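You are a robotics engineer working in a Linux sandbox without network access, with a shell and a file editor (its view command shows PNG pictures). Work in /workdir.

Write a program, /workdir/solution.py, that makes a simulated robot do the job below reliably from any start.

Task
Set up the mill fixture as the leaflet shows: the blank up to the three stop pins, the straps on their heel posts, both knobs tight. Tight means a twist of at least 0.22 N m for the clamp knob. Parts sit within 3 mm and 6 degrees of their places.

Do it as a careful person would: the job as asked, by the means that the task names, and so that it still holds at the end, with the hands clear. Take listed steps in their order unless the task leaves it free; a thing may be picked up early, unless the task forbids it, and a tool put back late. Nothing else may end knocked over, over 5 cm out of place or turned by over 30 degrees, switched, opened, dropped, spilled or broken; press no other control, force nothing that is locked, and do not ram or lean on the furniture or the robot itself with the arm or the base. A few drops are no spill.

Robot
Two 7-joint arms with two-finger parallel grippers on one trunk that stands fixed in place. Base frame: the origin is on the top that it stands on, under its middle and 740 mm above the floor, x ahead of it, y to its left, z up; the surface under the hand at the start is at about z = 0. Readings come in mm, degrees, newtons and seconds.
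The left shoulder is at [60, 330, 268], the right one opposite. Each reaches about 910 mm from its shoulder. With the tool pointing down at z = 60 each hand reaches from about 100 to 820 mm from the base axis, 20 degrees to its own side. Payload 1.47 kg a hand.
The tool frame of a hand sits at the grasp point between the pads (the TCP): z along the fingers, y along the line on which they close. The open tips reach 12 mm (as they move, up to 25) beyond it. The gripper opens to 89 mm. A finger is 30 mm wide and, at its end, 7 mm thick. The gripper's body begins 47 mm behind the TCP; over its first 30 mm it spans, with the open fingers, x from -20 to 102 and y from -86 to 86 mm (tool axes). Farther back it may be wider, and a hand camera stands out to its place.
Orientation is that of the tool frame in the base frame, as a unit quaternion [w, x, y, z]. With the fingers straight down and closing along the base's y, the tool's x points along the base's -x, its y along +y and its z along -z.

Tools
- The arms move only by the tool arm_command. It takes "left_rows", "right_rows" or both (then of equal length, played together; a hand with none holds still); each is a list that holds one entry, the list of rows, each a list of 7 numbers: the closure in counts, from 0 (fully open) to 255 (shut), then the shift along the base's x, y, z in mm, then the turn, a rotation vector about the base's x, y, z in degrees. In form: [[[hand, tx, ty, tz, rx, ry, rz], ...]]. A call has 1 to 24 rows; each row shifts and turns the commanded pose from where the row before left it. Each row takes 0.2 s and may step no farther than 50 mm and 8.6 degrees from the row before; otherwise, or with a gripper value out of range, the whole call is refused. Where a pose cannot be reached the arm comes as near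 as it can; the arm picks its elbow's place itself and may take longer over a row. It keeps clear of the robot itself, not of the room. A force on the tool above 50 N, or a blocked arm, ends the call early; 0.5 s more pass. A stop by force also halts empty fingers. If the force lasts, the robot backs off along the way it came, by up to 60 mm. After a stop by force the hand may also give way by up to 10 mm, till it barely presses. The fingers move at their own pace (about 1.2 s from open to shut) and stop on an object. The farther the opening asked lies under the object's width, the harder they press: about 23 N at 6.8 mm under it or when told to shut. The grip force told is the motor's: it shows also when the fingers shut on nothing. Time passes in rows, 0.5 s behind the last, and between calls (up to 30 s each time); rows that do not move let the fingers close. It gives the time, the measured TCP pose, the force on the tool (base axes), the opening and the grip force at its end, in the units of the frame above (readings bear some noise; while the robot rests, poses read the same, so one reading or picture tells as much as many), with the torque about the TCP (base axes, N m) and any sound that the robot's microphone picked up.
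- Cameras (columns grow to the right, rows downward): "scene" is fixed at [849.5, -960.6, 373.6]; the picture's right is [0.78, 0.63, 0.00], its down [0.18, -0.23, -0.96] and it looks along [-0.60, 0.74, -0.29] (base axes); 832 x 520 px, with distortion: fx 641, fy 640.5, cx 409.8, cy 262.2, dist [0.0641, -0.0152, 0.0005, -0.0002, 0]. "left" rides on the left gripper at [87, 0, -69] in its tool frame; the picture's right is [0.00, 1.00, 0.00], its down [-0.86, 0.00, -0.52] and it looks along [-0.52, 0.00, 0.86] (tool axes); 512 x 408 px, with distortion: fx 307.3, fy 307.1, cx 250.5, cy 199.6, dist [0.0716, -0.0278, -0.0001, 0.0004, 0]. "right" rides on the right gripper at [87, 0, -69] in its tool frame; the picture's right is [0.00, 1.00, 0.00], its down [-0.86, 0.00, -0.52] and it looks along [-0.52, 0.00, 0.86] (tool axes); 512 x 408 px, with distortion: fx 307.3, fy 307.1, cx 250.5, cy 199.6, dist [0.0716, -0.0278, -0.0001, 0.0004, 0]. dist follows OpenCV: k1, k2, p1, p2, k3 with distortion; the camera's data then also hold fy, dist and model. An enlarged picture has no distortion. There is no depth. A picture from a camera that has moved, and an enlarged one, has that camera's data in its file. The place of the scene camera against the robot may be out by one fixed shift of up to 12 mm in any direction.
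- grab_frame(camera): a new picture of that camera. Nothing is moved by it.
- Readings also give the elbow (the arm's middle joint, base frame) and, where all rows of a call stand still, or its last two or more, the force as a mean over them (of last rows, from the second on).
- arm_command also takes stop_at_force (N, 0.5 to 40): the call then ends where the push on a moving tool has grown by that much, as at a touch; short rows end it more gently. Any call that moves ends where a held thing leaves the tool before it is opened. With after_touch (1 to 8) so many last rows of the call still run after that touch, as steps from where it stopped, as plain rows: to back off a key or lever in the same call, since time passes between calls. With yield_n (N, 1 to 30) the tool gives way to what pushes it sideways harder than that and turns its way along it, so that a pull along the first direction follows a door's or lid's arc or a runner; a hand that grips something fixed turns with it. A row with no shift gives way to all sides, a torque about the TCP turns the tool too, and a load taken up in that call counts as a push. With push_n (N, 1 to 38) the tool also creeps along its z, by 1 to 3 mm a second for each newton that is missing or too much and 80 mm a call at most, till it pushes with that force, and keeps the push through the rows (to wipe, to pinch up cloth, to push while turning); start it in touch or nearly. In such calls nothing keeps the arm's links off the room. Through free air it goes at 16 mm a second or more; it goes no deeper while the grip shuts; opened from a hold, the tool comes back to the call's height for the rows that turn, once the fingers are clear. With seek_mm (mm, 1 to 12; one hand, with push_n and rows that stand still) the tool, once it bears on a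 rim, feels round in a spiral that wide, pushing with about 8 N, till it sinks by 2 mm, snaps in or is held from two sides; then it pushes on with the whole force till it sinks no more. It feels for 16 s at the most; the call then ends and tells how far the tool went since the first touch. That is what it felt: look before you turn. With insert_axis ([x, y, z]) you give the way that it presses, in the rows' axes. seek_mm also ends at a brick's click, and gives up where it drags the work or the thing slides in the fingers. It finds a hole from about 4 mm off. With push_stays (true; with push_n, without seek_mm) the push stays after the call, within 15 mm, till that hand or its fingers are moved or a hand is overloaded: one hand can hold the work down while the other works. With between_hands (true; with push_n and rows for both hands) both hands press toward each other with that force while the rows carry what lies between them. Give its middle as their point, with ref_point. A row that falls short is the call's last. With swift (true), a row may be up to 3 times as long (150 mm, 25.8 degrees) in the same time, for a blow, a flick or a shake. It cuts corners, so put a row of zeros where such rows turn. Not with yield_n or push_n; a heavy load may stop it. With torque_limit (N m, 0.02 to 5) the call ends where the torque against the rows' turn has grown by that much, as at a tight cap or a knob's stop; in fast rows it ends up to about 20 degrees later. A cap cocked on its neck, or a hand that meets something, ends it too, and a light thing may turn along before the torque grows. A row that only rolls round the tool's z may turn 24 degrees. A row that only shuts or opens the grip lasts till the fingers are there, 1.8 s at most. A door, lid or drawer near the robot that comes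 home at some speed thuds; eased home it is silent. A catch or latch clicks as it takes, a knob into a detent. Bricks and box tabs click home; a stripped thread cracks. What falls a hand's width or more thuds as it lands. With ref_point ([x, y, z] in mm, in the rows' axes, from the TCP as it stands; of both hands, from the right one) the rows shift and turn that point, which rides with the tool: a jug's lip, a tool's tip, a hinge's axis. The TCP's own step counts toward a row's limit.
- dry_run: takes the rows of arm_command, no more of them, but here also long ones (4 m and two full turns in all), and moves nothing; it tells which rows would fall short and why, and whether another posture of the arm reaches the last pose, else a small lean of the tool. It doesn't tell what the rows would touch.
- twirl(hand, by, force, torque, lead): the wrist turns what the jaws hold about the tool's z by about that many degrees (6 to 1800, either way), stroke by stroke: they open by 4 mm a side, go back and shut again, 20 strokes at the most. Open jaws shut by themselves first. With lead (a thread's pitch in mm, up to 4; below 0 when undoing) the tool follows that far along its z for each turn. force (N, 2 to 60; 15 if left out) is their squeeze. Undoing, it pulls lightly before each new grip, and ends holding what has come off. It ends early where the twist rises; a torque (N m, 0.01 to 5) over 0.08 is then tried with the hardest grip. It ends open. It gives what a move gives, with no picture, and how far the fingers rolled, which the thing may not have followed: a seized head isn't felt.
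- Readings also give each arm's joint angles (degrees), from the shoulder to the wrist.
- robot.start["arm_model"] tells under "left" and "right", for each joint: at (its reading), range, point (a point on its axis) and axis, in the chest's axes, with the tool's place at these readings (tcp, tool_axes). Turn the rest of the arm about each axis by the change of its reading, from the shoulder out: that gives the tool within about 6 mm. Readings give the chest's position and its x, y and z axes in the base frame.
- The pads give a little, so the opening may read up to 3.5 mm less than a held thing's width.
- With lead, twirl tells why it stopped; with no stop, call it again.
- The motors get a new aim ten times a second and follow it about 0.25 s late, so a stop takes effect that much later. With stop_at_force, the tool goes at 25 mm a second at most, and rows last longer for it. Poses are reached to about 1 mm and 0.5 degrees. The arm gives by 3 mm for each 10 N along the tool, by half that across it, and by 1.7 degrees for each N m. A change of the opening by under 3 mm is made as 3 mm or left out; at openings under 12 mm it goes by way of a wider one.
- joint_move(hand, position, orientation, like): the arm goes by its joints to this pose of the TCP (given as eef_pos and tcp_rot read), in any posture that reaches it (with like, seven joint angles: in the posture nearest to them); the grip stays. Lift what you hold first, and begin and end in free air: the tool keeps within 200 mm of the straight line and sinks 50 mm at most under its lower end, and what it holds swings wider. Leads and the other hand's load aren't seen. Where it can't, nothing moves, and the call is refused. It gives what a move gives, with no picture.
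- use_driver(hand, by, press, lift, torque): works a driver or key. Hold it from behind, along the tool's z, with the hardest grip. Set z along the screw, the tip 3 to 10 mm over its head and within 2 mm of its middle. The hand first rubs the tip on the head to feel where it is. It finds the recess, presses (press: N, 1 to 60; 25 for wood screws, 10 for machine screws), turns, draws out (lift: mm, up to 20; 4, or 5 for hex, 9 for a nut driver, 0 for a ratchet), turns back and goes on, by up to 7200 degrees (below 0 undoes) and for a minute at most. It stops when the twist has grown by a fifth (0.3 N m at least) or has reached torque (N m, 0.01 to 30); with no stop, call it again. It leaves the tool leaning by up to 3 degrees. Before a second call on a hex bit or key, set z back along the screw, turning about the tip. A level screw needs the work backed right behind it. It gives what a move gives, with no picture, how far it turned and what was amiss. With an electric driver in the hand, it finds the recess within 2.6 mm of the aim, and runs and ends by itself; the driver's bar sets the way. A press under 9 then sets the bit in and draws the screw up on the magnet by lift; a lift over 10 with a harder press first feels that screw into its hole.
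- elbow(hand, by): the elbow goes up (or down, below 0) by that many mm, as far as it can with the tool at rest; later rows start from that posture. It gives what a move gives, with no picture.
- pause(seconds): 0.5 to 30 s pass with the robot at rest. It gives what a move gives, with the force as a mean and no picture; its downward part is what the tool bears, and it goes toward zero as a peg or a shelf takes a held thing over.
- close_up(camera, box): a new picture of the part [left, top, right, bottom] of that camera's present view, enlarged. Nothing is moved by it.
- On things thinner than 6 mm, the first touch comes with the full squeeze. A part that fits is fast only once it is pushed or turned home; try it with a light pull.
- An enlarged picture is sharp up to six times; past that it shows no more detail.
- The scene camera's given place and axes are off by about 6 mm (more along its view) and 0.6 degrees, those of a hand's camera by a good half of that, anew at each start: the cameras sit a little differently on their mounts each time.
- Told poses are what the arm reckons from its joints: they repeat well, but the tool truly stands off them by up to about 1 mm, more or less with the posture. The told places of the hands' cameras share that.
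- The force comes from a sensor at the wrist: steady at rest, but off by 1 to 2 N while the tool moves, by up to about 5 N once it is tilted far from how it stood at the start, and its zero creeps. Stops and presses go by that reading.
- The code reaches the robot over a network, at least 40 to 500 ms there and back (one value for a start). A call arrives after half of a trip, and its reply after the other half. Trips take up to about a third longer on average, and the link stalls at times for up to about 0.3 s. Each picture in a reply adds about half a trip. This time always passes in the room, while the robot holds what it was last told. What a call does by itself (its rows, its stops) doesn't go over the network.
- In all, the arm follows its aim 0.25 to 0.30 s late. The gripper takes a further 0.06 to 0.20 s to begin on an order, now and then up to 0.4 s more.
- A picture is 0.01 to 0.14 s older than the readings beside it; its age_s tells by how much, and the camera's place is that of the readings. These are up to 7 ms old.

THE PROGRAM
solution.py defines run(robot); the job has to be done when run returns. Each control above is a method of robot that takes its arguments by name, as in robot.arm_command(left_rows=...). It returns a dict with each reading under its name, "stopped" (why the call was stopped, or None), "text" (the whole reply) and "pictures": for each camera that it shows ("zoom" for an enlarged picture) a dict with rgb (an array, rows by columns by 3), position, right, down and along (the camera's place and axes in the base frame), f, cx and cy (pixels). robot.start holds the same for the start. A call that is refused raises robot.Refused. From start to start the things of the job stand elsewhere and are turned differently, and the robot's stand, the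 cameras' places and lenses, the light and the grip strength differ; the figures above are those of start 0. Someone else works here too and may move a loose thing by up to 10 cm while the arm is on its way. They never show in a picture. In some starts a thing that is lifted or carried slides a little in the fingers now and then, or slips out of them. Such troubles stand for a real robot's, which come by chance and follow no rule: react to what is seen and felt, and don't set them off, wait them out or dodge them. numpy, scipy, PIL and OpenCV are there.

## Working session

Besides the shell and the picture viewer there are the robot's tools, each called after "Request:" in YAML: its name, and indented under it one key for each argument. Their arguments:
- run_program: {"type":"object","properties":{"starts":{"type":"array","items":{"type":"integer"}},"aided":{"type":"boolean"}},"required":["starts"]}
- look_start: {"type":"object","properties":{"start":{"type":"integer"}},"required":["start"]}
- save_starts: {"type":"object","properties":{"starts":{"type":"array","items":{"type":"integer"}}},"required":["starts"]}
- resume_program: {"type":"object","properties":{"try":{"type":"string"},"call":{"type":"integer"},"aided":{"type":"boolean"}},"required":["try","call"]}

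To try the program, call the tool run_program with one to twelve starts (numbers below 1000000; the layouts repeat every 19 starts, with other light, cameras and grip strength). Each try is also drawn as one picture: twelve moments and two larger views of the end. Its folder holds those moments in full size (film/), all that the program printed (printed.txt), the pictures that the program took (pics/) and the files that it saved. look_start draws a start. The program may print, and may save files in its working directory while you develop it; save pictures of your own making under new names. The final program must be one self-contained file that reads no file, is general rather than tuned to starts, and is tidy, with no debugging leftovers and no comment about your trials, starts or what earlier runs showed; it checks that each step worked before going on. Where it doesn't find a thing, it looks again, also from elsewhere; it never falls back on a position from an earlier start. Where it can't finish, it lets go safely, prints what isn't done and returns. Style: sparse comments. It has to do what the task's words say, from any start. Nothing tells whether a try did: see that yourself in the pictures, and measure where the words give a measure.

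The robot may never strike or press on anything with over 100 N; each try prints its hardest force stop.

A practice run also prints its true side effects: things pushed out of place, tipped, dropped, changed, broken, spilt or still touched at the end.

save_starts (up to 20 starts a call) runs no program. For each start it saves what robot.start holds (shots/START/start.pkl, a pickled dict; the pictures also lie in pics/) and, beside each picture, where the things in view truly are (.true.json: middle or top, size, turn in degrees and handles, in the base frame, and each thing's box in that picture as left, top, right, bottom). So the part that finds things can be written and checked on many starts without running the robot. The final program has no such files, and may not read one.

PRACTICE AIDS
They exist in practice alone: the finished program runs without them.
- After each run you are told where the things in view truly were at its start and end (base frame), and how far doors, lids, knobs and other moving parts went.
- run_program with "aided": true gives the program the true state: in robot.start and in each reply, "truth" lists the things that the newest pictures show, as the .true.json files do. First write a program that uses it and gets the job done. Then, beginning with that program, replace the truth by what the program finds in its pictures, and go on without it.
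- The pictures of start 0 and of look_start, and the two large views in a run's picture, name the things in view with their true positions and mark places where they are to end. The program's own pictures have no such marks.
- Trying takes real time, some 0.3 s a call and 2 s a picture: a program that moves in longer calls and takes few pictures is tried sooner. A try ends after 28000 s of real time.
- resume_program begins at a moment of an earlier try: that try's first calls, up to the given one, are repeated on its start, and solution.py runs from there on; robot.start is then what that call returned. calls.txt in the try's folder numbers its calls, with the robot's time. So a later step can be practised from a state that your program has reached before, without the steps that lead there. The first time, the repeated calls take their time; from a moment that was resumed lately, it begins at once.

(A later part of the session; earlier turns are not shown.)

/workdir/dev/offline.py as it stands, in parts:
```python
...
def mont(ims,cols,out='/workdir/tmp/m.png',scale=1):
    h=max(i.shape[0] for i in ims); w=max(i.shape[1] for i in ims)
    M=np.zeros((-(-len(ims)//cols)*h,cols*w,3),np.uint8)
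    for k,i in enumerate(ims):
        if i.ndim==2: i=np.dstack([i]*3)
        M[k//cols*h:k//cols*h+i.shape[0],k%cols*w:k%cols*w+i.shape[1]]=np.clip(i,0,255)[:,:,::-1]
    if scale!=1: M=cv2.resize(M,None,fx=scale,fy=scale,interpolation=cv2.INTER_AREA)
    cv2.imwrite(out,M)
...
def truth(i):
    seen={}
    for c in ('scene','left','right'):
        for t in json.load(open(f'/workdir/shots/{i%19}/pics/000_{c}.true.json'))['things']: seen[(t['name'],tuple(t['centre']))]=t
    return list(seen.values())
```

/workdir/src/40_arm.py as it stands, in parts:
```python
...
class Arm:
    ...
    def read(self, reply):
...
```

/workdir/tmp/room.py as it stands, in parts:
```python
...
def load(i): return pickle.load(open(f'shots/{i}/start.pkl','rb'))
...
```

View /workdir/tmp/m.png

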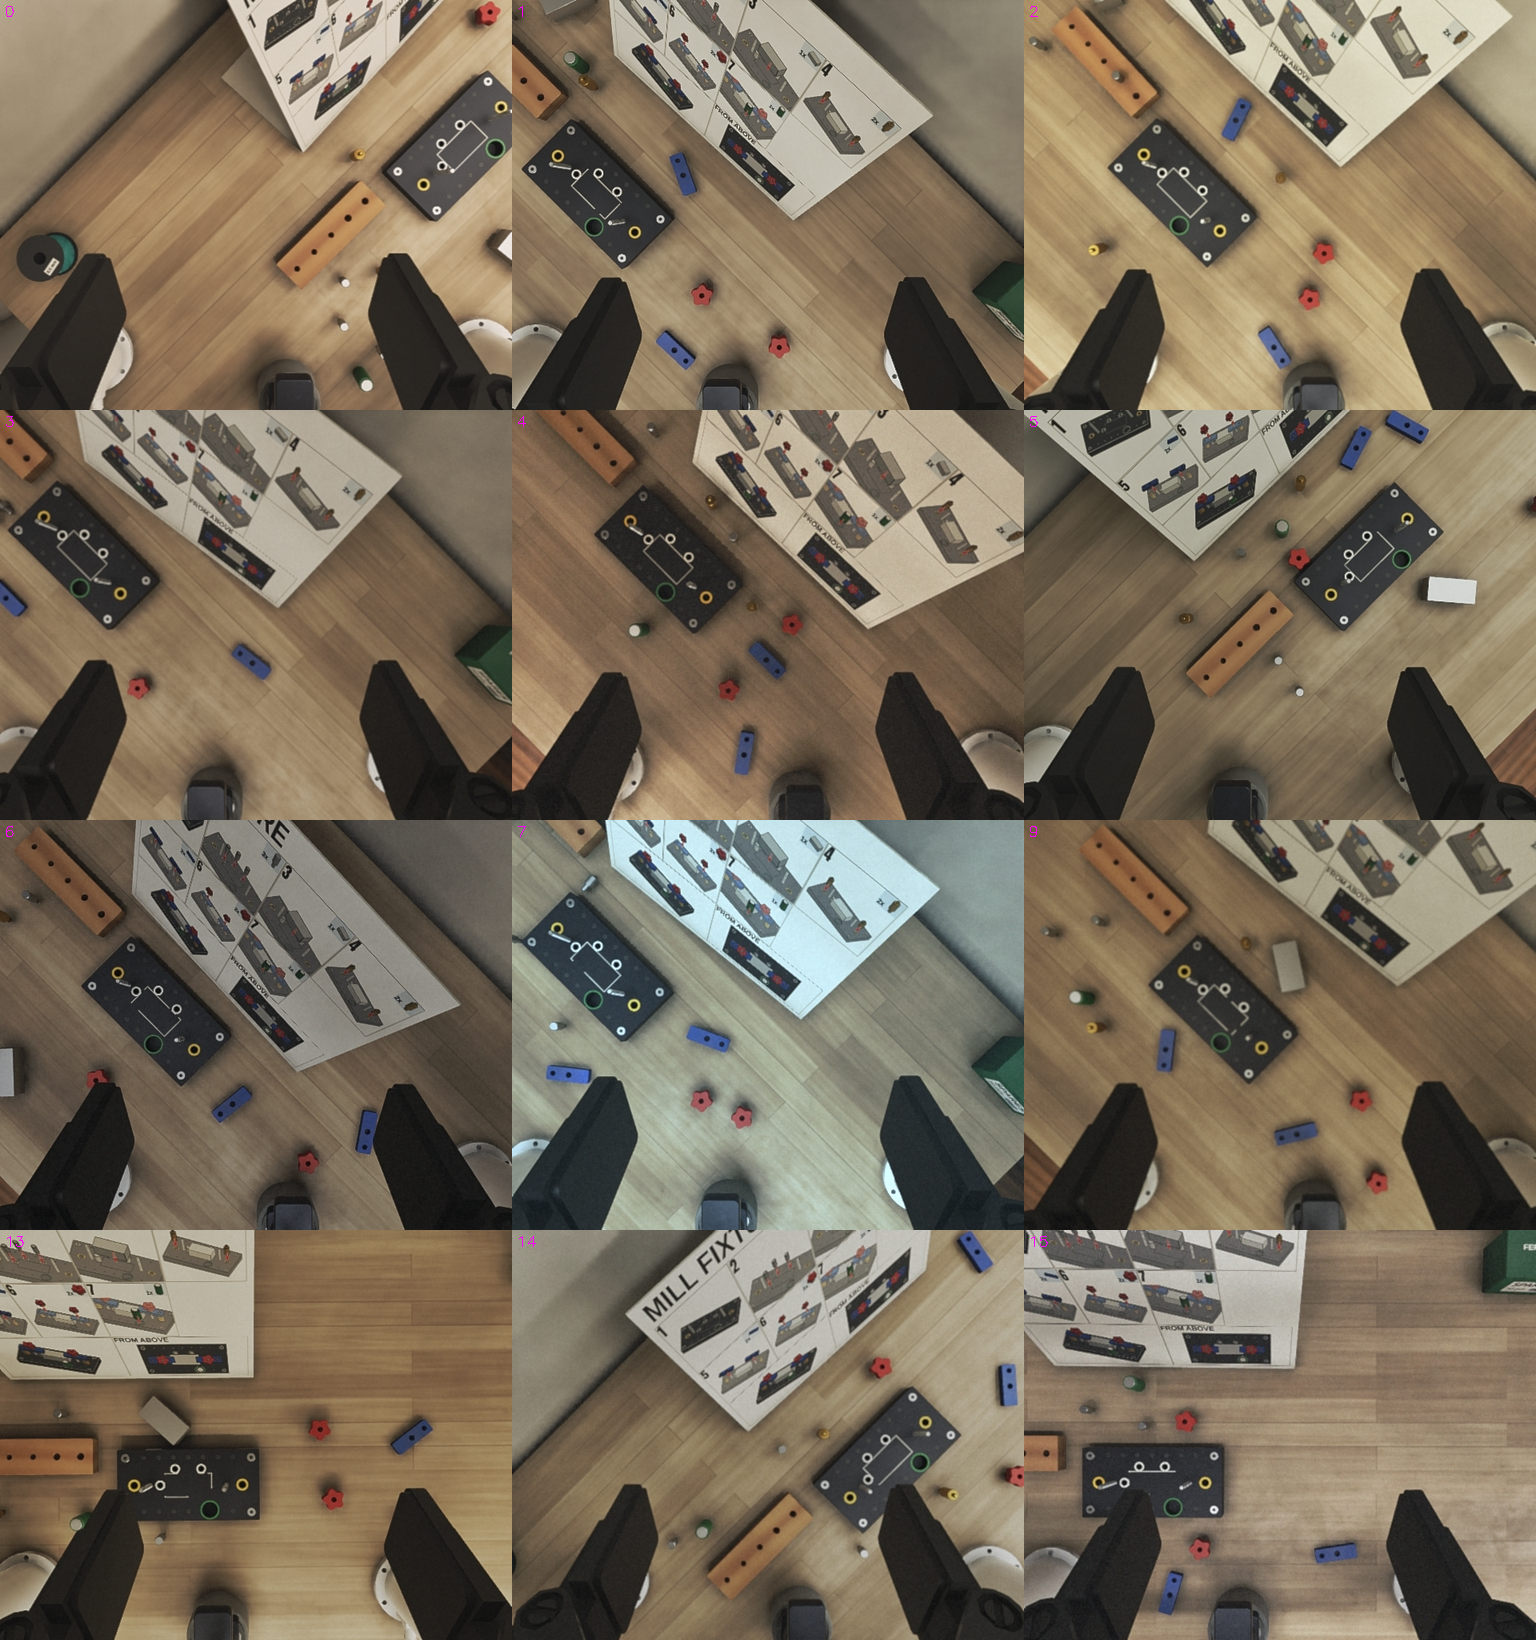

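```bash
cd /workdir && ls -la . src dev && cat src/10_geometry.py src/20_robot.py
```

```text
.:
total 40
drwxr-xr-x  9 agent agent 4096 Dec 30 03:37 .
drwxr-xr-x 22 root  root  4096 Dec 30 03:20 ..
drwxr-xr-x  3 agent agent 4096 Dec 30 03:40 dev
drwxr-xr-x  2 agent agent 4096 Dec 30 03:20 pics
drwxr-xr-x 18 agent agent 4096 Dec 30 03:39 runs
drwxr-xr-x 21 agent agent 4096 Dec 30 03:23 shots
-rw-r--r--  1 agent agent  926 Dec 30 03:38 solution.py
drwxr-xr-x  2 agent agent 4096 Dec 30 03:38 src
drwxr-xr-x  3 agent agent 4096 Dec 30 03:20 start0
drwxr-xr-x  2 agent agent 4096 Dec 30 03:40 tmp

dev:
total 28
drwxr-xr-x 3 agent agent 4096 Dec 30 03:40 .
drwxr-xr-x 9 agent agent 4096 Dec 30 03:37 ..
drwxr-xr-x 2 agent agent 4096 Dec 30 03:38 __pycache__
-rw-r--r-- 1 agent agent 2815 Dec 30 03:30 ex.py
-rw-r--r-- 1 agent agent 2302 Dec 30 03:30 kin.py
-rw-r--r-- 1 agent agent  148 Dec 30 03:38 load.py
-rw-r--r-- 1 agent agent 1290 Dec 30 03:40 offline.py

src:
total 36
drwxr-xr-x 2 agent agent 4096 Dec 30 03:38 .
drwxr-xr-x 9 agent agent 4096 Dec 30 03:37 ..
-rw-r--r-- 1 agent agent 2973 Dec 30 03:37 10_geometry.py
-rw-r--r-- 1 agent agent 8268 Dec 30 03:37 20_robot.py
-rw-r--r-- 1 agent agent 3487 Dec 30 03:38 30_view.py
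-rw-r--r-- 1 agent agent 4605 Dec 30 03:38 40_arm.py
"""Sets up the mill fixture: stop pins, blank, heel posts, straps, knobs, height puck."""
from collections import namedtuple
from itertools import product

import cv2
import numpy as np
from scipy import ndimage
from scipy.optimize import least_squares
from scipy.spatial.transform import Rotation

X, Y, Z = np.eye(3)


class Trouble(Exception):
    """A step did not work out."""


# ---------------------------------------------------------------- geometry (mm, degrees, 4x4 poses)

def turn(axis, degrees):
    return Rotation.from_rotvec(np.multiply.outer(np.radians(degrees), axis)).as_matrix()


def pose(position=(0, 0, 0), frame=None):
    T = np.eye(4)
    T[:3, 3] = position
    if frame is not None:
        T[:3, :3] = frame
    return T


def spin(axis, degrees):
    return pose(frame=turn(axis, degrees))


def flat(x, y, yaw=0.0, z=0.0):
    return pose((x, y, z), turn(Z, yaw))


def raised(T, height):
    return pose((0, 0, height)) @ T


def inverse(T):
    return np.linalg.inv(T)


def apply(T, points):
    return np.asarray(points, float) @ T[:3, :3].T + T[:3, 3]


def heading(T):
    return np.degrees(np.arctan2(T[1, 0], T[0, 0]))


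def rotvec(frame):
    return Rotation.from_matrix(frame).as_rotvec(degrees=True)


def twist(six):
    return pose(six[:3], Rotation.from_rotvec(six[3:6], degrees=True).as_matrix())


def norm(v, **options):
    return np.linalg.norm(v, axis=-1, **options)


def apart(a, b):
    return norm(a[:2, 3] - b[:2, 3])


def lattice(*axes):
    return np.stack(np.meshgrid(*axes, indexing="ij"), -1).reshape(-1, len(axes)).astype(float)


class Solid:
    """A rectangle with round corners, drawn out along its z: a box or a cylinder."""

    def __init__(self, T, half, corner=0.0):
        self.T, self.half, self.corner = T, np.array(half, float), corner

    def at(self, T):
        return Solid(T @ self.T, self.half, self.corner)

    def distance(self, points):
        d = np.abs((points - self.T[:3, 3]) @ self.T[:3, :3]) - self.half
        a, b, up = d[..., 0] + self.corner, d[..., 1] + self.corner, d[..., 2]
        side = np.hypot(np.maximum(a, 0), np.maximum(b, 0)) + np.minimum(np.maximum(a, b), 0) - self.corner
        return np.hypot(np.maximum(side, 0), np.maximum(up, 0)) + np.minimum(np.maximum(side, up), 0)

    def corners(self, grow=0.0):
        return apply(self.T, lattice(*[(-h, h) for h in self.half + grow]))


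def block(x0, x1, y0, y1, z0, z1):
    low, high = np.array([x0, y0, z0], float), np.array([x1, y1, z1], float)
    return Solid(pose((low + high) / 2), np.abs(high - low) / 2)


def rod(a, b, radius):
    a, b = np.array(a, float), np.array(b, float)
    frame = Rotation.align_vectors([b - a], [Z])[0].as_matrix()
    return Solid(pose((a + b) / 2, frame), (radius, radius, norm(b - a) / 2), radius)


def nearest(solids, points):
    gap = np.full(points.shape[:-1], 1e3)
    for solid in solids:
        gap = np.minimum(gap, solid.distance(points))
    return gap


# ---------------------------------------------------------------- the robot's body

OPEN = 88.8
TABLE = block(-2000, 2000, -2000, 2000, -500, 0)
TRUNK = [rod((0, 0, 0), (0, 0, 45), 44), rod((0, 0, 45), (0, 0, 80), 40), block(-98, 58, -32, 32, 68, 108),
         rod((0, 0, 90), (-205, 0, 900), 22)]
LENS = pose((86.8, 0, -69.2), np.array([[0, 1, 0], [-0.8558, 0, -0.5173], [-0.5173, 0, 0.8558]]).T)


def tool_frame(yaw, tilt=0.0):
    """Fingers down; a positive tilt raises the camera's side."""
    return turn(Z, yaw) @ turn(Y, 180.0 + tilt)


def fingertip(width):
    """How far the tips reach beyond the TCP at this opening."""
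    return np.sqrt(55.0 ** 2 - (width / 2 - 8.9) ** 2) - 30.0


def finger_solids(width):
    tip, w = fingertip(width), width / 2
    return [block(-15, 15, s * w, s * (w + thick), tip - far, tip - near) for s in (-1, 1)
            for thick, near, far in ((6.5, 0, 21), (12, 21, 42), (38, 42, 100))]


def hand_balls(width):
    """Rows of x, y, z and radius that cover the hand, in the tool's frame."""
    tip, w = fingertip(width), width / 2
    across = np.linspace(-15, 15, 5)
    groups = [(lattice(across, (-w - 7, -w, w, w + 7), (tip, tip - 9)), 0),
              (lattice((-11, 0, 11), (-w - 6, w + 6), (tip - 22, tip - 32)), 6.5),
              (lattice((-8, 8), (-w - 12, w + 12), (tip - 46,)), 12),
              (lattice((0,), (-w - 24, w + 24), (tip - 64,)), 23),
              (lattice((0,), (-26, 0, 26), (-76,)), 31),
              (lattice((0,), (-14, 14), (-110, -145, -180)), 45),
              (lattice((-46,), (0,), (-100, -120)), 26),
              (lattice((96,), (0,), (-84,)), 26), (lattice((62,), (0,), (-108,)), 18)]
    return np.vstack([np.c_[points, np.full(len(points), radius)] for points, radius in groups])


class Chain:
    """Kinematics of one arm, for many postures at once."""

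    def __init__(self, model, chest):
        self.at = np.array(model["at"], float)
        self.low, self.high = np.array(model["range"], float).T
        self.points = np.array(model["point"], float) + chest
        self.axes = np.array(model["axis"], float) / norm(model["axis"], keepdims=True)
        self.tcp = np.array(model["tcp"], float) + chest
        self.frame = Rotation.from_matrix(np.array(model["tool_axes"], float).T).as_matrix()
        self.shoulder = self.points[0]
        foot = self.shoulder * (1, 1, 0)
        self.column = [rod(foot, foot + 14 * Z, 66), rod(foot, foot + 200 * Z, 50),
                       rod(foot + 190 * Z, foot + 320 * Z, 66),
                       block(-95, 0, -25, 25, 0, 65).at(pose(foot))]

    def forward(self, q):
        q = np.atleast_2d(q)
        T = np.tile(np.eye(4), (len(q), 1, 1))
        R, t = T[:, :3, :3].copy(), np.zeros((len(q), 3))
        points, axes = np.empty((2, len(q), 7, 3))
        for j in range(7):
            axes[:, j], points[:, j] = R @ self.axes[j], R @ self.points[j] + t
            R = R @ turn(self.axes[j], q[:, j] - self.at[j])
            t = points[:, j] - R @ self.points[j]
        T[:, :3, :3], T[:, :3, 3] = R @ self.frame, R @ self.tcp + t
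        return T, points, axes

    def solve(self, goals, q, steps=25):
        """Joint angles near q for each goal, and which of them reach it well inside the joints' ranges."""
        q = np.array(q, float)
        weight = np.array([1, 1, 0.3, 1, 1, 1, 1])
        for _ in range(steps):
            T, points, axes = self.forward(q)
            miss = np.c_[(goals[:, :3, 3] - T[:, :3, 3]) / 300,
                         np.radians(rotvec(goals[:, :3, :3] @ T[:, :3, :3].transpose(0, 2, 1)))]
            Jt = np.concatenate([np.cross(axes, T[:, None, :3, 3] - points) / 300, axes], 2) * weight[:, None]
            step = (Jt @ np.linalg.solve(Jt.transpose(0, 2, 1) @ Jt + 5e-4 * np.eye(6), miss[..., None]))[..., 0]
            q += np.degrees(step * weight * np.minimum(1, 0.5 / (np.abs(step).max(1, keepdims=True) + 1e-9)))
            q[:, 6] = (q[:, 6] + 180) % 360 - 180
            q[:, :6] = np.clip(q[:, :6], self.low[:6], self.high[:6])
        inside = ((q > self.low + 7) & (q < self.high - 7)).all(1) & (q[:, 3] > 38)
        return q, inside & (norm(miss) < 2e-3)

    def postures(self, goals):
        """All postures found for the goals: the goal's index and the joint angles."""
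        wrist = goals[:, :3, 3] - 247 * goals[:, :3, 2] - self.shoulder
        bearing = np.degrees(np.arctan2(wrist[:, 1], wrist[:, 0])) * self.axes[0, 2]
        near = np.flatnonzero(norm(wrist[:, :2]) < 330)
        index = [np.flatnonzero(norm(wrist) < 730), near, near]
        seeds = [(0, 10, 0, 115, 0, 60, 0), (-25, -10, 0, 150, 120, -30, 0), (25, -10, 0, 150, -120, -30, 0)]
        q = np.vstack([np.add(seed, np.outer(bearing[i], np.eye(7)[0])) for seed, i in zip(seeds, index)])
        index = np.concatenate(index)
        if not len(index):
            return index, q
        q, reached = self.solve(goals[index], q)
        return index[reached], q[reached]

    def bones(self, q):
        """The links as lines with a radius: upper arm, elbow, forearm, wrist."""
        T, points, axes = self.forward(q)
        elbow, wrist = points[:, 3], points[:, 5]
        bend = wrist + axes[:, 4] * np.sum((elbow - wrist) * axes[:, 4], 1, keepdims=True) * 0.75
        neck = T[:, :3, 3] - 245 * T[:, :3, 2]
        return T, [(points[:, 1], elbow, 62), (elbow - 35 * axes[:, 3], elbow + 35 * axes[:, 3], 62),
                   (elbow, bend, 58), (bend, wrist, 50),
                   (wrist - 25 * axes[:, 5], wrist + 25 * axes[:, 5], 46), (neck, neck + 40 * T[:, :3, 2], 46)]

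    def solids(self, q):
        T, bones = self.bones(q)
        links = [Solid(s.T, s.half + (0, 0, 30), s.corner) for s in (rod(a[0], b[0], r) for a, b, r in bones)]
        return self.column + links + [block(-62, 116, -88, 88, -200, 25).at(T[0])]

    def clearance(self, q, balls, solids):
        """Least gap of each posture to the solids and to the arm itself."""
        T, bones = self.bones(q)
        hand = np.einsum("nij,kj->nki", T[:, :3, :3], balls[:, :3]) + T[:, None, :3, 3]
        gap = (nearest(solids + self.column, hand) - balls[:, 3]).min(1)
        for k, (a, b, radius) in enumerate(bones):
            line = a[:, None] + np.linspace(0, 1, 6 if k in (0, 3) else 2)[:, None] * (b - a)[:, None]
            gap = np.minimum(gap, nearest(solids + self.column * (k > 3), line).min(1) - radius)
            if k in (0, 3):
                along = np.einsum("nki,ni->nk", hand - a[:, None], b - a) / norm(b - a, keepdims=True) ** 2
                own = norm(hand - a[:, None] - np.clip(along, 0, 1)[..., None] * (b - a)[:, None]) - balls[:, 3]
                gap = np.minimum(gap, own[:, balls[:, 2] > (-200 if k == 0 else -130)].min(1) - radius + 10)
        return gap

    def route(self, start, goal, balls, solids, margin=18.0):
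        """Postures to pass on the way to the goal, or None."""
        ends = self.clearance(np.array([start, goal]), balls, solids)
        margin = min(margin, ends.min() - 1.5)

        def free(a, b, count):
            q = a[:, None] + np.linspace(0, 1, count)[:, None] * (b - a)[:, None]
            return self.clearance(q.reshape(-1, 7), balls, solids).reshape(len(a), -1).min(1) > margin

        if free(start[None], goal[None], 50)[0]:
            return [goal]
        random = np.random.default_rng(0)
        lift = np.array([0, -1, 0, -0.4, 0, 0.6, 0])
        for shares, spread in product(((0.5,), (0.1, 0.9)), (4, 12, 30, 50)):
            vias = start + np.multiply.outer(shares, goal - start) + lift * random.uniform(0, 2 * spread, (60, 1, 1))
            vias = np.clip(vias + random.normal(0, spread, vias.shape), self.low + 8, self.high - 8)
            vias[..., 3] = np.maximum(vias[..., 3], 45)
            paths = np.concatenate([np.tile(start, (60, 1, 1)), vias, np.tile(goal, (60, 1, 1))], 1)
            paths = paths[np.argsort(norm(np.diff(paths, axis=1)[..., :6]).sum(1))]
            for leg in range(len(shares) + 1):
                paths = paths[free(paths[:, leg], paths[:, leg + 1], 10)] if len(paths) else paths
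            for path in paths[:6]:
                if free(path[:-1], path[1:], 40).all():
                    return list(path[1:])
        return None
```

```bash
cd /workdir && cat src/30_view.py src/40_arm.py dev/load.py dev/offline.py solution.py
```

```text
# ---------------------------------------------------------------- pictures

class View:
    """An enlarged picture of a hand camera, with the camera's pose and the fingers that hide part of it."""

    def __init__(self, picture, lens_error, width):
        self.rgb = np.asarray(picture["rgb"], np.float32)
        self.f, self.centre = picture["f"], np.array([picture["cx"], picture["cy"]])
        self.size = np.array(self.rgb.shape[1::-1])
        self.told = pose(picture["position"], np.array([picture[k] for k in ("right", "down", "along")]).T)
        self.tool = self.told @ inverse(LENS)
        self.fingers = [s.at(self.tool) for s in finger_solids(width)]
        self.correct(lens_error)
        self.cache = {}

    def correct(self, lens_error):
        self.T = self.told @ twist(lens_error)
        self.eye = self.T[:3, 3]

    def project(self, points):
        local = (np.asarray(points, float) - self.eye) @ self.T[:3, :3]
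        return self.centre + self.f * local[..., :2] / np.maximum(local[..., 2:], 1.0)

    def ground(self, pixels, z):
        """Where the pixels' rays meet the level z."""
        rays = np.c_[(np.reshape(pixels, (-1, 2)) - self.centre) / self.f, np.ones(np.size(pixels) // 2)]
        rays = rays @ self.T[:3, :3].T
        return self.eye + rays * (z - self.eye[2]) / np.minimum(rays[:, 2:], -1e-3)

    def holds(self, pixels, border=2):
        return ((pixels > border) & (pixels < self.size - 1 - border)).all(-1)

    def scale(self, point):
        """Pixels per mm at a point."""
        return self.f / max(np.dot(point - self.eye, self.T[:3, 2]), 1.0)

    def cover(self, solids, grow=0.0):
        """The pixels that the solids cover."""
        mask = np.zeros(self.rgb.shape[:2], np.uint8)
        for solid in solids:
            points = outline(Solid(solid.T, solid.half + grow, solid.corner + grow), 12)[0]
            points = apply(solid.T, np.vstack([points + s * (solid.half[2] + grow) * Z for s in (-1, 0, 1)]))
            points = points[(points - self.eye) @ self.T[:3, 2] > 8]
            if len(points) > 2:
                pixels = np.clip(self.project(points), -2e4, 2e4).round().astype(np.int32)
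                cv2.fillConvexPoly(mask, cv2.convexHull(pixels), 1)
        return mask > 0


def outline(solid, spacing):
    """Points and outward normals round a solid's cross-section, in its own frame."""
    radius, (a, b) = solid.corner, solid.half[:2] - solid.corner
    corners = np.array([(a, b, 0), (-a, b, 0), (-a, -b, 0), (a, -b, 0), (a, b, 0)])
    points, normals = [], []
    for k in range(4):
        count = max(int(radius * 1.57 / spacing), 3 if radius > 2 else 1)
        angles = np.r_[(np.arange(count) + 0.5) / count * 90, np.full(int(2 * (a, b)[k % 2] / spacing), 90.0)]
        shares = np.r_[np.zeros(count), (np.arange(len(angles) - count) + 0.5) / max(len(angles) - count, 1)]
        normals.append(turn(Z, angles + 90 * k) @ X)
        points.append(corners[k] + np.outer(shares, corners[k + 1] - corners[k]) + radius * normals[-1])
    return np.vstack(points), np.vstack(normals)


def sample(image, pixels):
    """The image's values at pixel places of any shape."""
    places = np.asarray(pixels, np.float32).reshape(-1, 2)
    rows = -(-len(places) // 1024)
    values = cv2.remap(image, np.resize(places, (rows, 1024, 2)), None, cv2.INTER_LINEAR)
    return values.reshape(rows * 1024, *image.shape[2:])[:len(places)].reshape(*np.shape(pixels)[:-1], *image.shape[2:])


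# ---------------------------------------------------------------- moving and looking

PARK = np.array([0.0, -50, 0, 120, 0, 110, 0])


class Arm:
    """One arm with its gripper and camera. Poses are those that its camera reckons with."""

    def __init__(self, robot, side):
        self.robot, self.side = robot, side
        self.chain = Chain(robot.start["arm_model"][side], np.array(robot.start["chest position"], float))
        self.lens_error = np.zeros(6)
        self.offset = np.zeros(3)
        self.opening = OPEN
        self.read(robot.start)
        self.aim = self.told

    def read(self, reply):
        self.reply = reply
        value = {key[len(self.side) + 1:]: v for key, v in reply.items() if key.startswith(self.side + "_")}
        self.told = pose(value["eef_pos"], Rotation.from_quat(np.roll(value["tcp_rot"], -1)).as_matrix())
        self.joints = np.array(value["joint angles"], float)
        self.width = value["gripper_width"]
        self.force = np.array(value.get("mean force", value["wrist_force"]), float)
        self.moment = np.array(value["moment"], float)

    @property
    def tool(self):
        return pose(self.offset) @ self.told

    def rest(self, seconds=0.5):
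        self.read(self.robot.pause(seconds=seconds))

    def travel(self, goal, solids, load=()):
        """Goes by the joints round the solids; tells whether it got there."""
        balls = np.vstack([hand_balls(self.width), *load])
        path = self.chain.route(self.joints, goal, balls, solids)
        if path is None:
            return False
        for start, end in zip([self.joints] + path, path):
            pieces = int(np.abs(end - start)[:6].max() // 50) + 1
            for q in np.linspace(start, end, pieces + 1)[1:]:
                T = self.chain.forward(q)[0][0]
                try:
                    self.read(self.robot.joint_move(
                        hand=self.side, position=T[:3, 3].tolist(), like=q.tolist(),
                        orientation=np.roll(Rotation.from_matrix(T[:3, :3]).as_quat(), 1).tolist()))
                except self.robot.Refused:
                    return False
                self.aim = self.told if self.reply["stopped"] else T
                if self.reply["stopped"]:
                    return False
        return True

    def rows(self, goal, step=40.0, still=0):
        shift = goal[:3, 3] - self.offset - self.aim[:3, 3]
        swing = rotvec(goal[:3, :3] @ self.aim[:3, :3].T)
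        count = int(max(np.ceil(norm(shift) / step), np.ceil(norm(swing) / 8.4), 1))
        closure = float(np.clip((OPEN - self.opening) / 0.3495, 0, 255))
        return [[closure, *(shift / count).tolist(), *(swing / count).tolist()]] * count + [[closure] + [0.0] * 6] * still

    def can_move(self, goal):
        reply = self.robot.dry_run(**{self.side + "_rows": [self.rows(goal)[:24]]})
        return "fall short" not in reply["text"]

    def move(self, goal, step=40.0, still=0, **options):
        """Goes straight to the goal; tells whether nothing stopped it."""
        rows = self.rows(goal, step, still)
        self.aim = pose(-self.offset) @ goal
        for k in range(0, len(rows), 24):
            self.read(self.robot.arm_command(**{self.side + "_rows": [rows[k:k + 24]]}, **options))
            if self.reply["stopped"] or "out of reach" in self.reply["text"]:
                self.aim = self.told
                return False
        return True

    def shift(self, vector, **options):
        return self.move(pose(self.offset + vector) @ self.aim, **options)

    def grip(self, opening):
        self.opening = float(np.clip(opening, 0, OPEN))
        self.shift(np.zeros(3))

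    def look(self, points=None, box=(0, 0, 512, 408)):
        """An enlarged picture of the points, or of a box of the camera's view."""
        if points is not None:
            local = apply(inverse(self.tool @ LENS @ twist(self.lens_error)), points)
            ray = local[:, :2] / np.maximum(local[:, 2:], 20)
            pixels = 307.2 * ray * (1 + 0.06 * np.minimum(norm(ray, keepdims=True), 1) ** 2) + (250.5, 199.6)
            half = np.array([256, 204]) * np.clip((np.ptp(pixels, axis=0) / (512, 408)).max(), 1 / 6, 1)
            middle = np.clip((pixels.min(0) + pixels.max(0)) / 2, half, (512, 408) - half)
            box = np.r_[middle - half, middle + half]
        reply = self.robot.close_up(camera=self.side, box=[int(round(edge)) for edge in box])
        view = View(reply["pictures"]["zoom"], self.lens_error, self.width)
        self.offset = view.tool[:3, 3] - self.told[:3, 3]
        return view


import glob
def source(upto='99'):
    return ''.join(open(f).read() for f in sorted(glob.glob('/workdir/src/*.py')) if f.split('/')[-1][:2]<=upto)
import sys,json,glob,pickle,time; sys.path.insert(0,'/workdir/dev')
import load; exec(load.source())
np.set_printoptions(precision=1,suppress=True,linewidth=170)
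def pic(f):
    p=json.load(open(f[:-4]+'.json')); p['rgb']=cv2.imread(f)[:,:,::-1]; return p
def zooms(d): return sorted(glob.glob(d+'/pics/*_zoom.png'))
def mont(ims,cols,out='/workdir/tmp/m.png',scale=1):
    h=max(i.shape[0] for i in ims); w=max(i.shape[1] for i in ims)
    M=np.zeros((-(-len(ims)//cols)*h,cols*w,3),np.uint8)
    for k,i in enumerate(ims):
        if i.ndim==2: i=np.dstack([i]*3)
        M[k//cols*h:k//cols*h+i.shape[0],k%cols*w:k%cols*w+i.shape[1]]=np.clip(i,0,255)[:,:,::-1]
    if scale!=1: M=cv2.resize(M,None,fx=scale,fy=scale,interpolation=cv2.INTER_AREA)
    cv2.imwrite(out,M)
def label(im,t,p=(4,16),c=(255,0,255),s=.5):
    cv2.putText(im,str(t),(int(p[0]),int(p[1])),0,s,c,1); return im
def dots(im,uv,c=(0,255,0),r=1):
    for u in np.reshape(uv,(-1,2)): cv2.circle(im,(int(round(np.clip(u[0],-1e4,1e4))),int(round(np.clip(u[1],-1e4,1e4)))),r,c,-1)
    return im
def truth(i):
    seen={}
    for c in ('scene','left','right'):
        for t in json.load(open(f'/workdir/shots/{i%19}/pics/000_{c}.true.json'))['things']: seen[(t['name'],tuple(t['centre']))]=t
    return list(seen.values())
import sys,pickle; sys.path.insert(0,'/workdir/dev')
import load; exec(load.source('40'))
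def run(robot):
    arms=[Arm(robot,s) for s in ('left','right')]
    for a in arms: a.shift(Z*(420-a.tool[2,3]))
    unknown=[TABLE,block(250,2000,-2000,2000,0,290)]+TRUNK
    for k in (0,1,0):
        a,b=arms[k],arms[1-k]
        if abs(a.joints-PARK).max()>10: print('park',a.side,a.travel(PARK,unknown+b.chain.solids(b.joints)),a.joints,a.reply['time'])
    out=[]
    for k,sg in ((0,1),(1,-1)):
        a,b=arms[k],arms[1-k]
        i,q=a.chain.postures(np.array([pose((290,60*sg,450),tool_frame(180,31))]))
        print(a.travel(q[0],unknown+b.chain.solids(b.joints)),a.joints,a.reply['time']); a.rest()
        out.append([a.look()]+[a.look(box=(x,y,x+282,y+225)) for x in (0,230) for y in (0,183)])
        if k==0: a.travel(PARK,unknown+b.chain.solids(b.joints))
    pickle.dump(robot.start['truth'],open('truth.pkl','wb'))
```

View /workdir/start0/pics/000_scene.png

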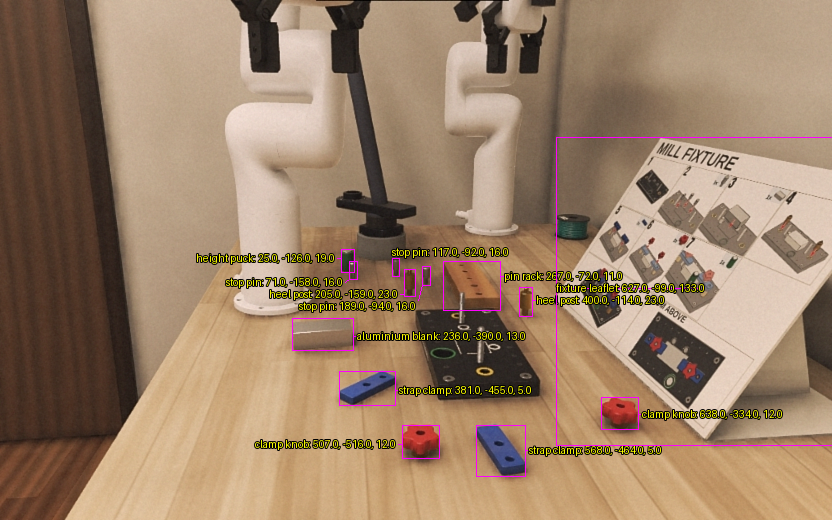

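```bash
cd /workdir && ls runs runs/005_start0 runs/006_start0/pics && cat > /tmp/a.py <<'E'
exec(open('/workdir/dev/offline.py').read())
P=pickle.load(open('/workdir/runs/005_start0/pics.pkl','rb'))
for k,(tag,hand,p,tp) in enumerate(P): print(k,tag,hand,p['rgb'].shape,round(p['f']),np.array(p['position']),np.array(p['along']))
for t in truth(0): print(t)
E
python3 /tmp/a.py
```

```text
runs:
002_start0
003_start7
004_start0
005_start0
006_start0
006_start1
006_start13
006_start14
006_start15
006_start2
006_start3
006_start4
006_start5
006_start6
006_start7
006_start9

runs/005_start0:
calls.txt
film
film.png
pics
pics.pkl
printed.txt
solution.py

runs/006_start0/pics:
000_left.json
000_left.png
000_right.json
000_right.png
000_scene.json
000_scene.png
011_zoom.json
011_zoom.png
012_zoom.json
012_zoom.png
013_zoom.json
013_zoom.png
014_zoom.json
014_zoom.png
015_zoom.json
015_zoom.png
023_zoom.json
023_zoom.png
024_zoom.json
024_zoom.png
025_zoom.json
025_zoom.png
026_zoom.json
026_zoom.png
027_zoom.json
027_zoom.png
0 plate right (408, 512, 3) 307 [ 655.6 -254.3  164.8] [-0.8 -0.  -0.6]
1 plate right (410, 512, 3) 316 [ 655.4 -254.5  164.8] [-0.8 -0.  -0.6]
2 plate right (410, 512, 3) 681 [ 655.4 -254.5  164.9] [-0.8 -0.  -0.6]
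3 plate right (410, 512, 3) 685 [ 655.4 -254.6  164.9] [-0.8 -0.  -0.6]
4 plate right (408, 512, 3) 307 [ 560.2 -376.4  215.9] [-0.5  0.5 -0.8]
5 plate right (410, 512, 3) 316 [ 560.2 -376.4  215.9] [-0.5  0.5 -0.8]
6 plate right (410, 512, 3) 682 [ 560.2 -376.3  216. ] [-0.5  0.5 -0.8]
7 plate right (410, 512, 3) 682 [ 560.3 -376.3  215.9] [-0.5  0.5 -0.8]
8 plate right (408, 512, 3) 307 [ 438.9 -389.   242.6] [-0.   0.5 -0.9]
9 plate right (410, 512, 3) 316 [ 439.1 -389.   242.6] [-0.   0.5 -0.9]
10 plate right (410, 512, 3) 686 [ 439.2 -389.   242.6] [-0.   0.5 -0.9]
11 plate right (410, 512, 3) 684 [ 439.2 -389.   242.6] [-0.   0.5 -0.9]
12 plate right (408, 512, 3) 307 [ 560.3 -134.1  215.9] [-0.5 -0.5 -0.8]
13 plate right (410, 512, 3) 316 [ 560.3 -134.2  215.9] [-0.5 -0.5 -0.8]
14 plate right (410, 512, 3) 682 [ 560.3 -134.3  215.9] [-0.5 -0.5 -0.8]
15 plate right (410, 512, 3) 682 [ 560.3 -134.3  215.9] [-0.5 -0.5 -0.8]
16 plate right (408, 512, 3) 307 [ 439.4 -120.7  242.5] [ 0.  -0.5 -0.9]
17 plate right (410, 512, 3) 316 [ 439.5 -120.7  242.3] [ 0.  -0.5 -0.9]
18 plate right (410, 512, 3) 684 [ 439.5 -120.7  242.3] [ 0.  -0.5 -0.9]
19 plate right (410, 512, 3) 684 [ 439.6 -120.7  242.3] [ 0.  -0.5 -0.9]
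20 plate right (408, 512, 3) 307 [ 344.6 -349.9  242.4] [ 0.4  0.4 -0.9]
21 plate right (410, 512, 3) 316 [ 344.6 -349.9  242.5] [ 0.4  0.4 -0.9]
22 plate right (410, 512, 3) 682 [ 344.7 -349.9  242.5] [ 0.4  0.4 -0.9]
23 plate right (410, 512, 3) 682 [ 344.7 -350.   242.5] [ 0.4  0.4 -0.9]
24 plate right (408, 512, 3) 307 [ 344.5 -159.8  242. ] [ 0.4 -0.4 -0.9]
25 plate right (410, 512, 3) 316 [ 344.5 -159.8  242. ] [ 0.4 -0.4 -0.9]
26 plate right (410, 512, 3) 682 [ 344.5 -159.8  242. ] [ 0.4 -0.4 -0.9]
27 plate right (410, 512, 3) 682 [ 344.5 -159.8  242. ] [ 0.4 -0.4 -0.9]
28 plate right (408, 512, 3) 307 [ 483.8 -210.   240.7] [-0.2 -0.2 -1. ]
29 plate right (410, 512, 3) 316 [ 483.8 -209.9  240.8] [-0.2 -0.2 -1. ]
30 plate right (410, 512, 3) 685 [ 483.8 -209.9  240.8] [-0.2 -0.2 -1. ]
31 plate right (410, 512, 3) 685 [ 483.8 -209.9  240.8] [-0.2 -0.2 -1. ]
32 strap right (410, 512, 3) 773 [ 546.5 -454.6   96.7] [-0.9 -0.  -0.5]
33 strap right (410, 512, 3) 773 [ 406.1 -428.6  191.3] [-0.1 -0.1 -1. ]
34 knob right (410, 512, 3) 1233 [ 672.9 -515.9  103.9] [-0.9  0.  -0.5]
35 knob right (410, 512, 3) 1233 [ 531.5 -490.6  198.3] [-0.1 -0.1 -1. ]
36 post right (410, 512, 3) 1078 [ 565.3 -114.   116.2] [-0.9  0.  -0.5]
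37 post right (410, 512, 3) 1082 [424.1 -88.7 209.1] [-0.1 -0.1 -1. ]
38 pin right (410, 512, 3) 1384 [354.1 -94.3 108.4] [-0.9  0.  -0.5]
39 pin right (410, 512, 3) 1396 [213.2 -68.4 202.2] [-0.1 -0.1 -1. ]
40 blank right (410, 512, 3) 621 [ 401.4 -390.3  105.4] [-0.9  0.  -0.5]
41 blank right (410, 512, 3) 621 [ 401.3 -390.2  105.5] [-0.9  0.  -0.5]
42 grip left (410, 512, 3) 500 [386.5 100.2 469.2] [-0.5  0.  -0.9]
43 grip left (410, 512, 3) 500 [386.5 100.2 469.2] [-0.5  0.  -0.9]
44 grip left (410, 512, 3) 500 [386.5 100.2 469.2] [-0.5  0.  -0.9]
45 grip left (410, 512, 3) 500 [386.5 100.2 469.2] [-0.5  0.  -0.9]
{'name': 'stop pin', 'centre': [117.0, -92.0, 16.0], 'size': [14.0, 14.0, 31.0], 'yaw': -146.0, 'tilt': 0, 'foot_top_z': [0.0, 31.0]}
{'name': 'stop pin', 'centre': [71.0, -158.0, 16.0], 'size': [14.0, 14.0, 31.0], 'yaw': 76.0, 'tilt': 0, 'foot_top_z': [0.0, 31.0]}
{'name': 'stop pin', 'centre': [189.0, -94.0, 16.0], 'size': [14.0, 14.0, 31.0], 'yaw': -154.0, 'tilt': 0, 'foot_top_z': [0.0, 31.0]}
{'name': 'heel post', 'centre': [400.0, -114.0, 23.0], 'size': [18.0, 18.0, 46.0], 'yaw': -160.0, 'tilt': 0, 'foot_top_z': [0.0, 46.0]}
{'name': 'heel post', 'centre': [205.0, -159.0, 23.0], 'size': [18.0, 18.0, 46.0], 'yaw': -27.0, 'tilt': 0, 'foot_top_z': [0.0, 46.0]}
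{'name': 'aluminium blank', 'centre': [236.0, -390.0, 13.0], 'size': [80.0, 40.0, 25.0], 'yaw': 51.0, 'tilt': 0, 'foot_top_z': [0.0, 25.0]}
{'name': 'strap clamp', 'centre': [381.0, -455.0, 5.0], 'size': [72.0, 24.0, 10.0], 'yaw': 87.0, 'tilt': 0, 'foot_top_z': [0.0, 10.0], 'box': [282, 70, 339, 94]}
{'name': 'strap clamp', 'centre': [568.0, -464.0, 5.0], 'size': [72.0, 24.0, 10.0], 'yaw': -36.0, 'tilt': 0, 'foot_top_z': [0.0, 10.0], 'box': [274, 181, 312, 220]}
{'name': 'height puck', 'centre': [25.0, -126.0, 19.0], 'size': [24.0, 24.0, 38.0], 'yaw': -139.0, 'tilt': 0, 'foot_top_z': [0.0, 38.0]}
{'name': 'clamp knob', 'centre': [507.0, -516.0, 12.0], 'size': [35.0, 36.0, 23.0], 'yaw': -124.0, 'tilt': 0, 'foot_top_z': [0.0, 23.0], 'box': [252, 159, 275, 184]}
{'name': 'clamp knob', 'centre': [638.0, -334.0, 12.0], 'size': [35.0, 36.0, 23.0], 'yaw': 65.0, 'tilt': 0, 'foot_top_z': [0.0, 23.0], 'box': [353, 229, 376, 249]}
{'name': 'pin rack', 'centre': [267.0, -72.0, 11.0], 'size': [200.0, 60.0, 22.0], 'yaw': -45.0, 'tilt': 0, 'foot_top_z': [0.0, 22.0]}
{'name': 'fixture leaflet', 'centre': [627.0, -99.0, 133.0], 'size': [420.0, 193.0, 265.0], 'yaw': -43.0, 'tilt': 0, 'foot_top_z': [0.0, 265.0], 'box': [367, 171, 519, 405]}
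```

```bash
cd /workdir && cat > /tmp/a.py <<'E'
exec(open('/workdir/dev/offline.py').read())
P=pickle.load(open('/workdir/runs/005_start0/pics.pkl','rb'))
mont([np.array(P[k][2]['rgb']) for k in (32,34,36,38,33,35,37,39,40,30,31,11)],4)
E
python3 /tmp/a.py
```

```text
(no output)
```

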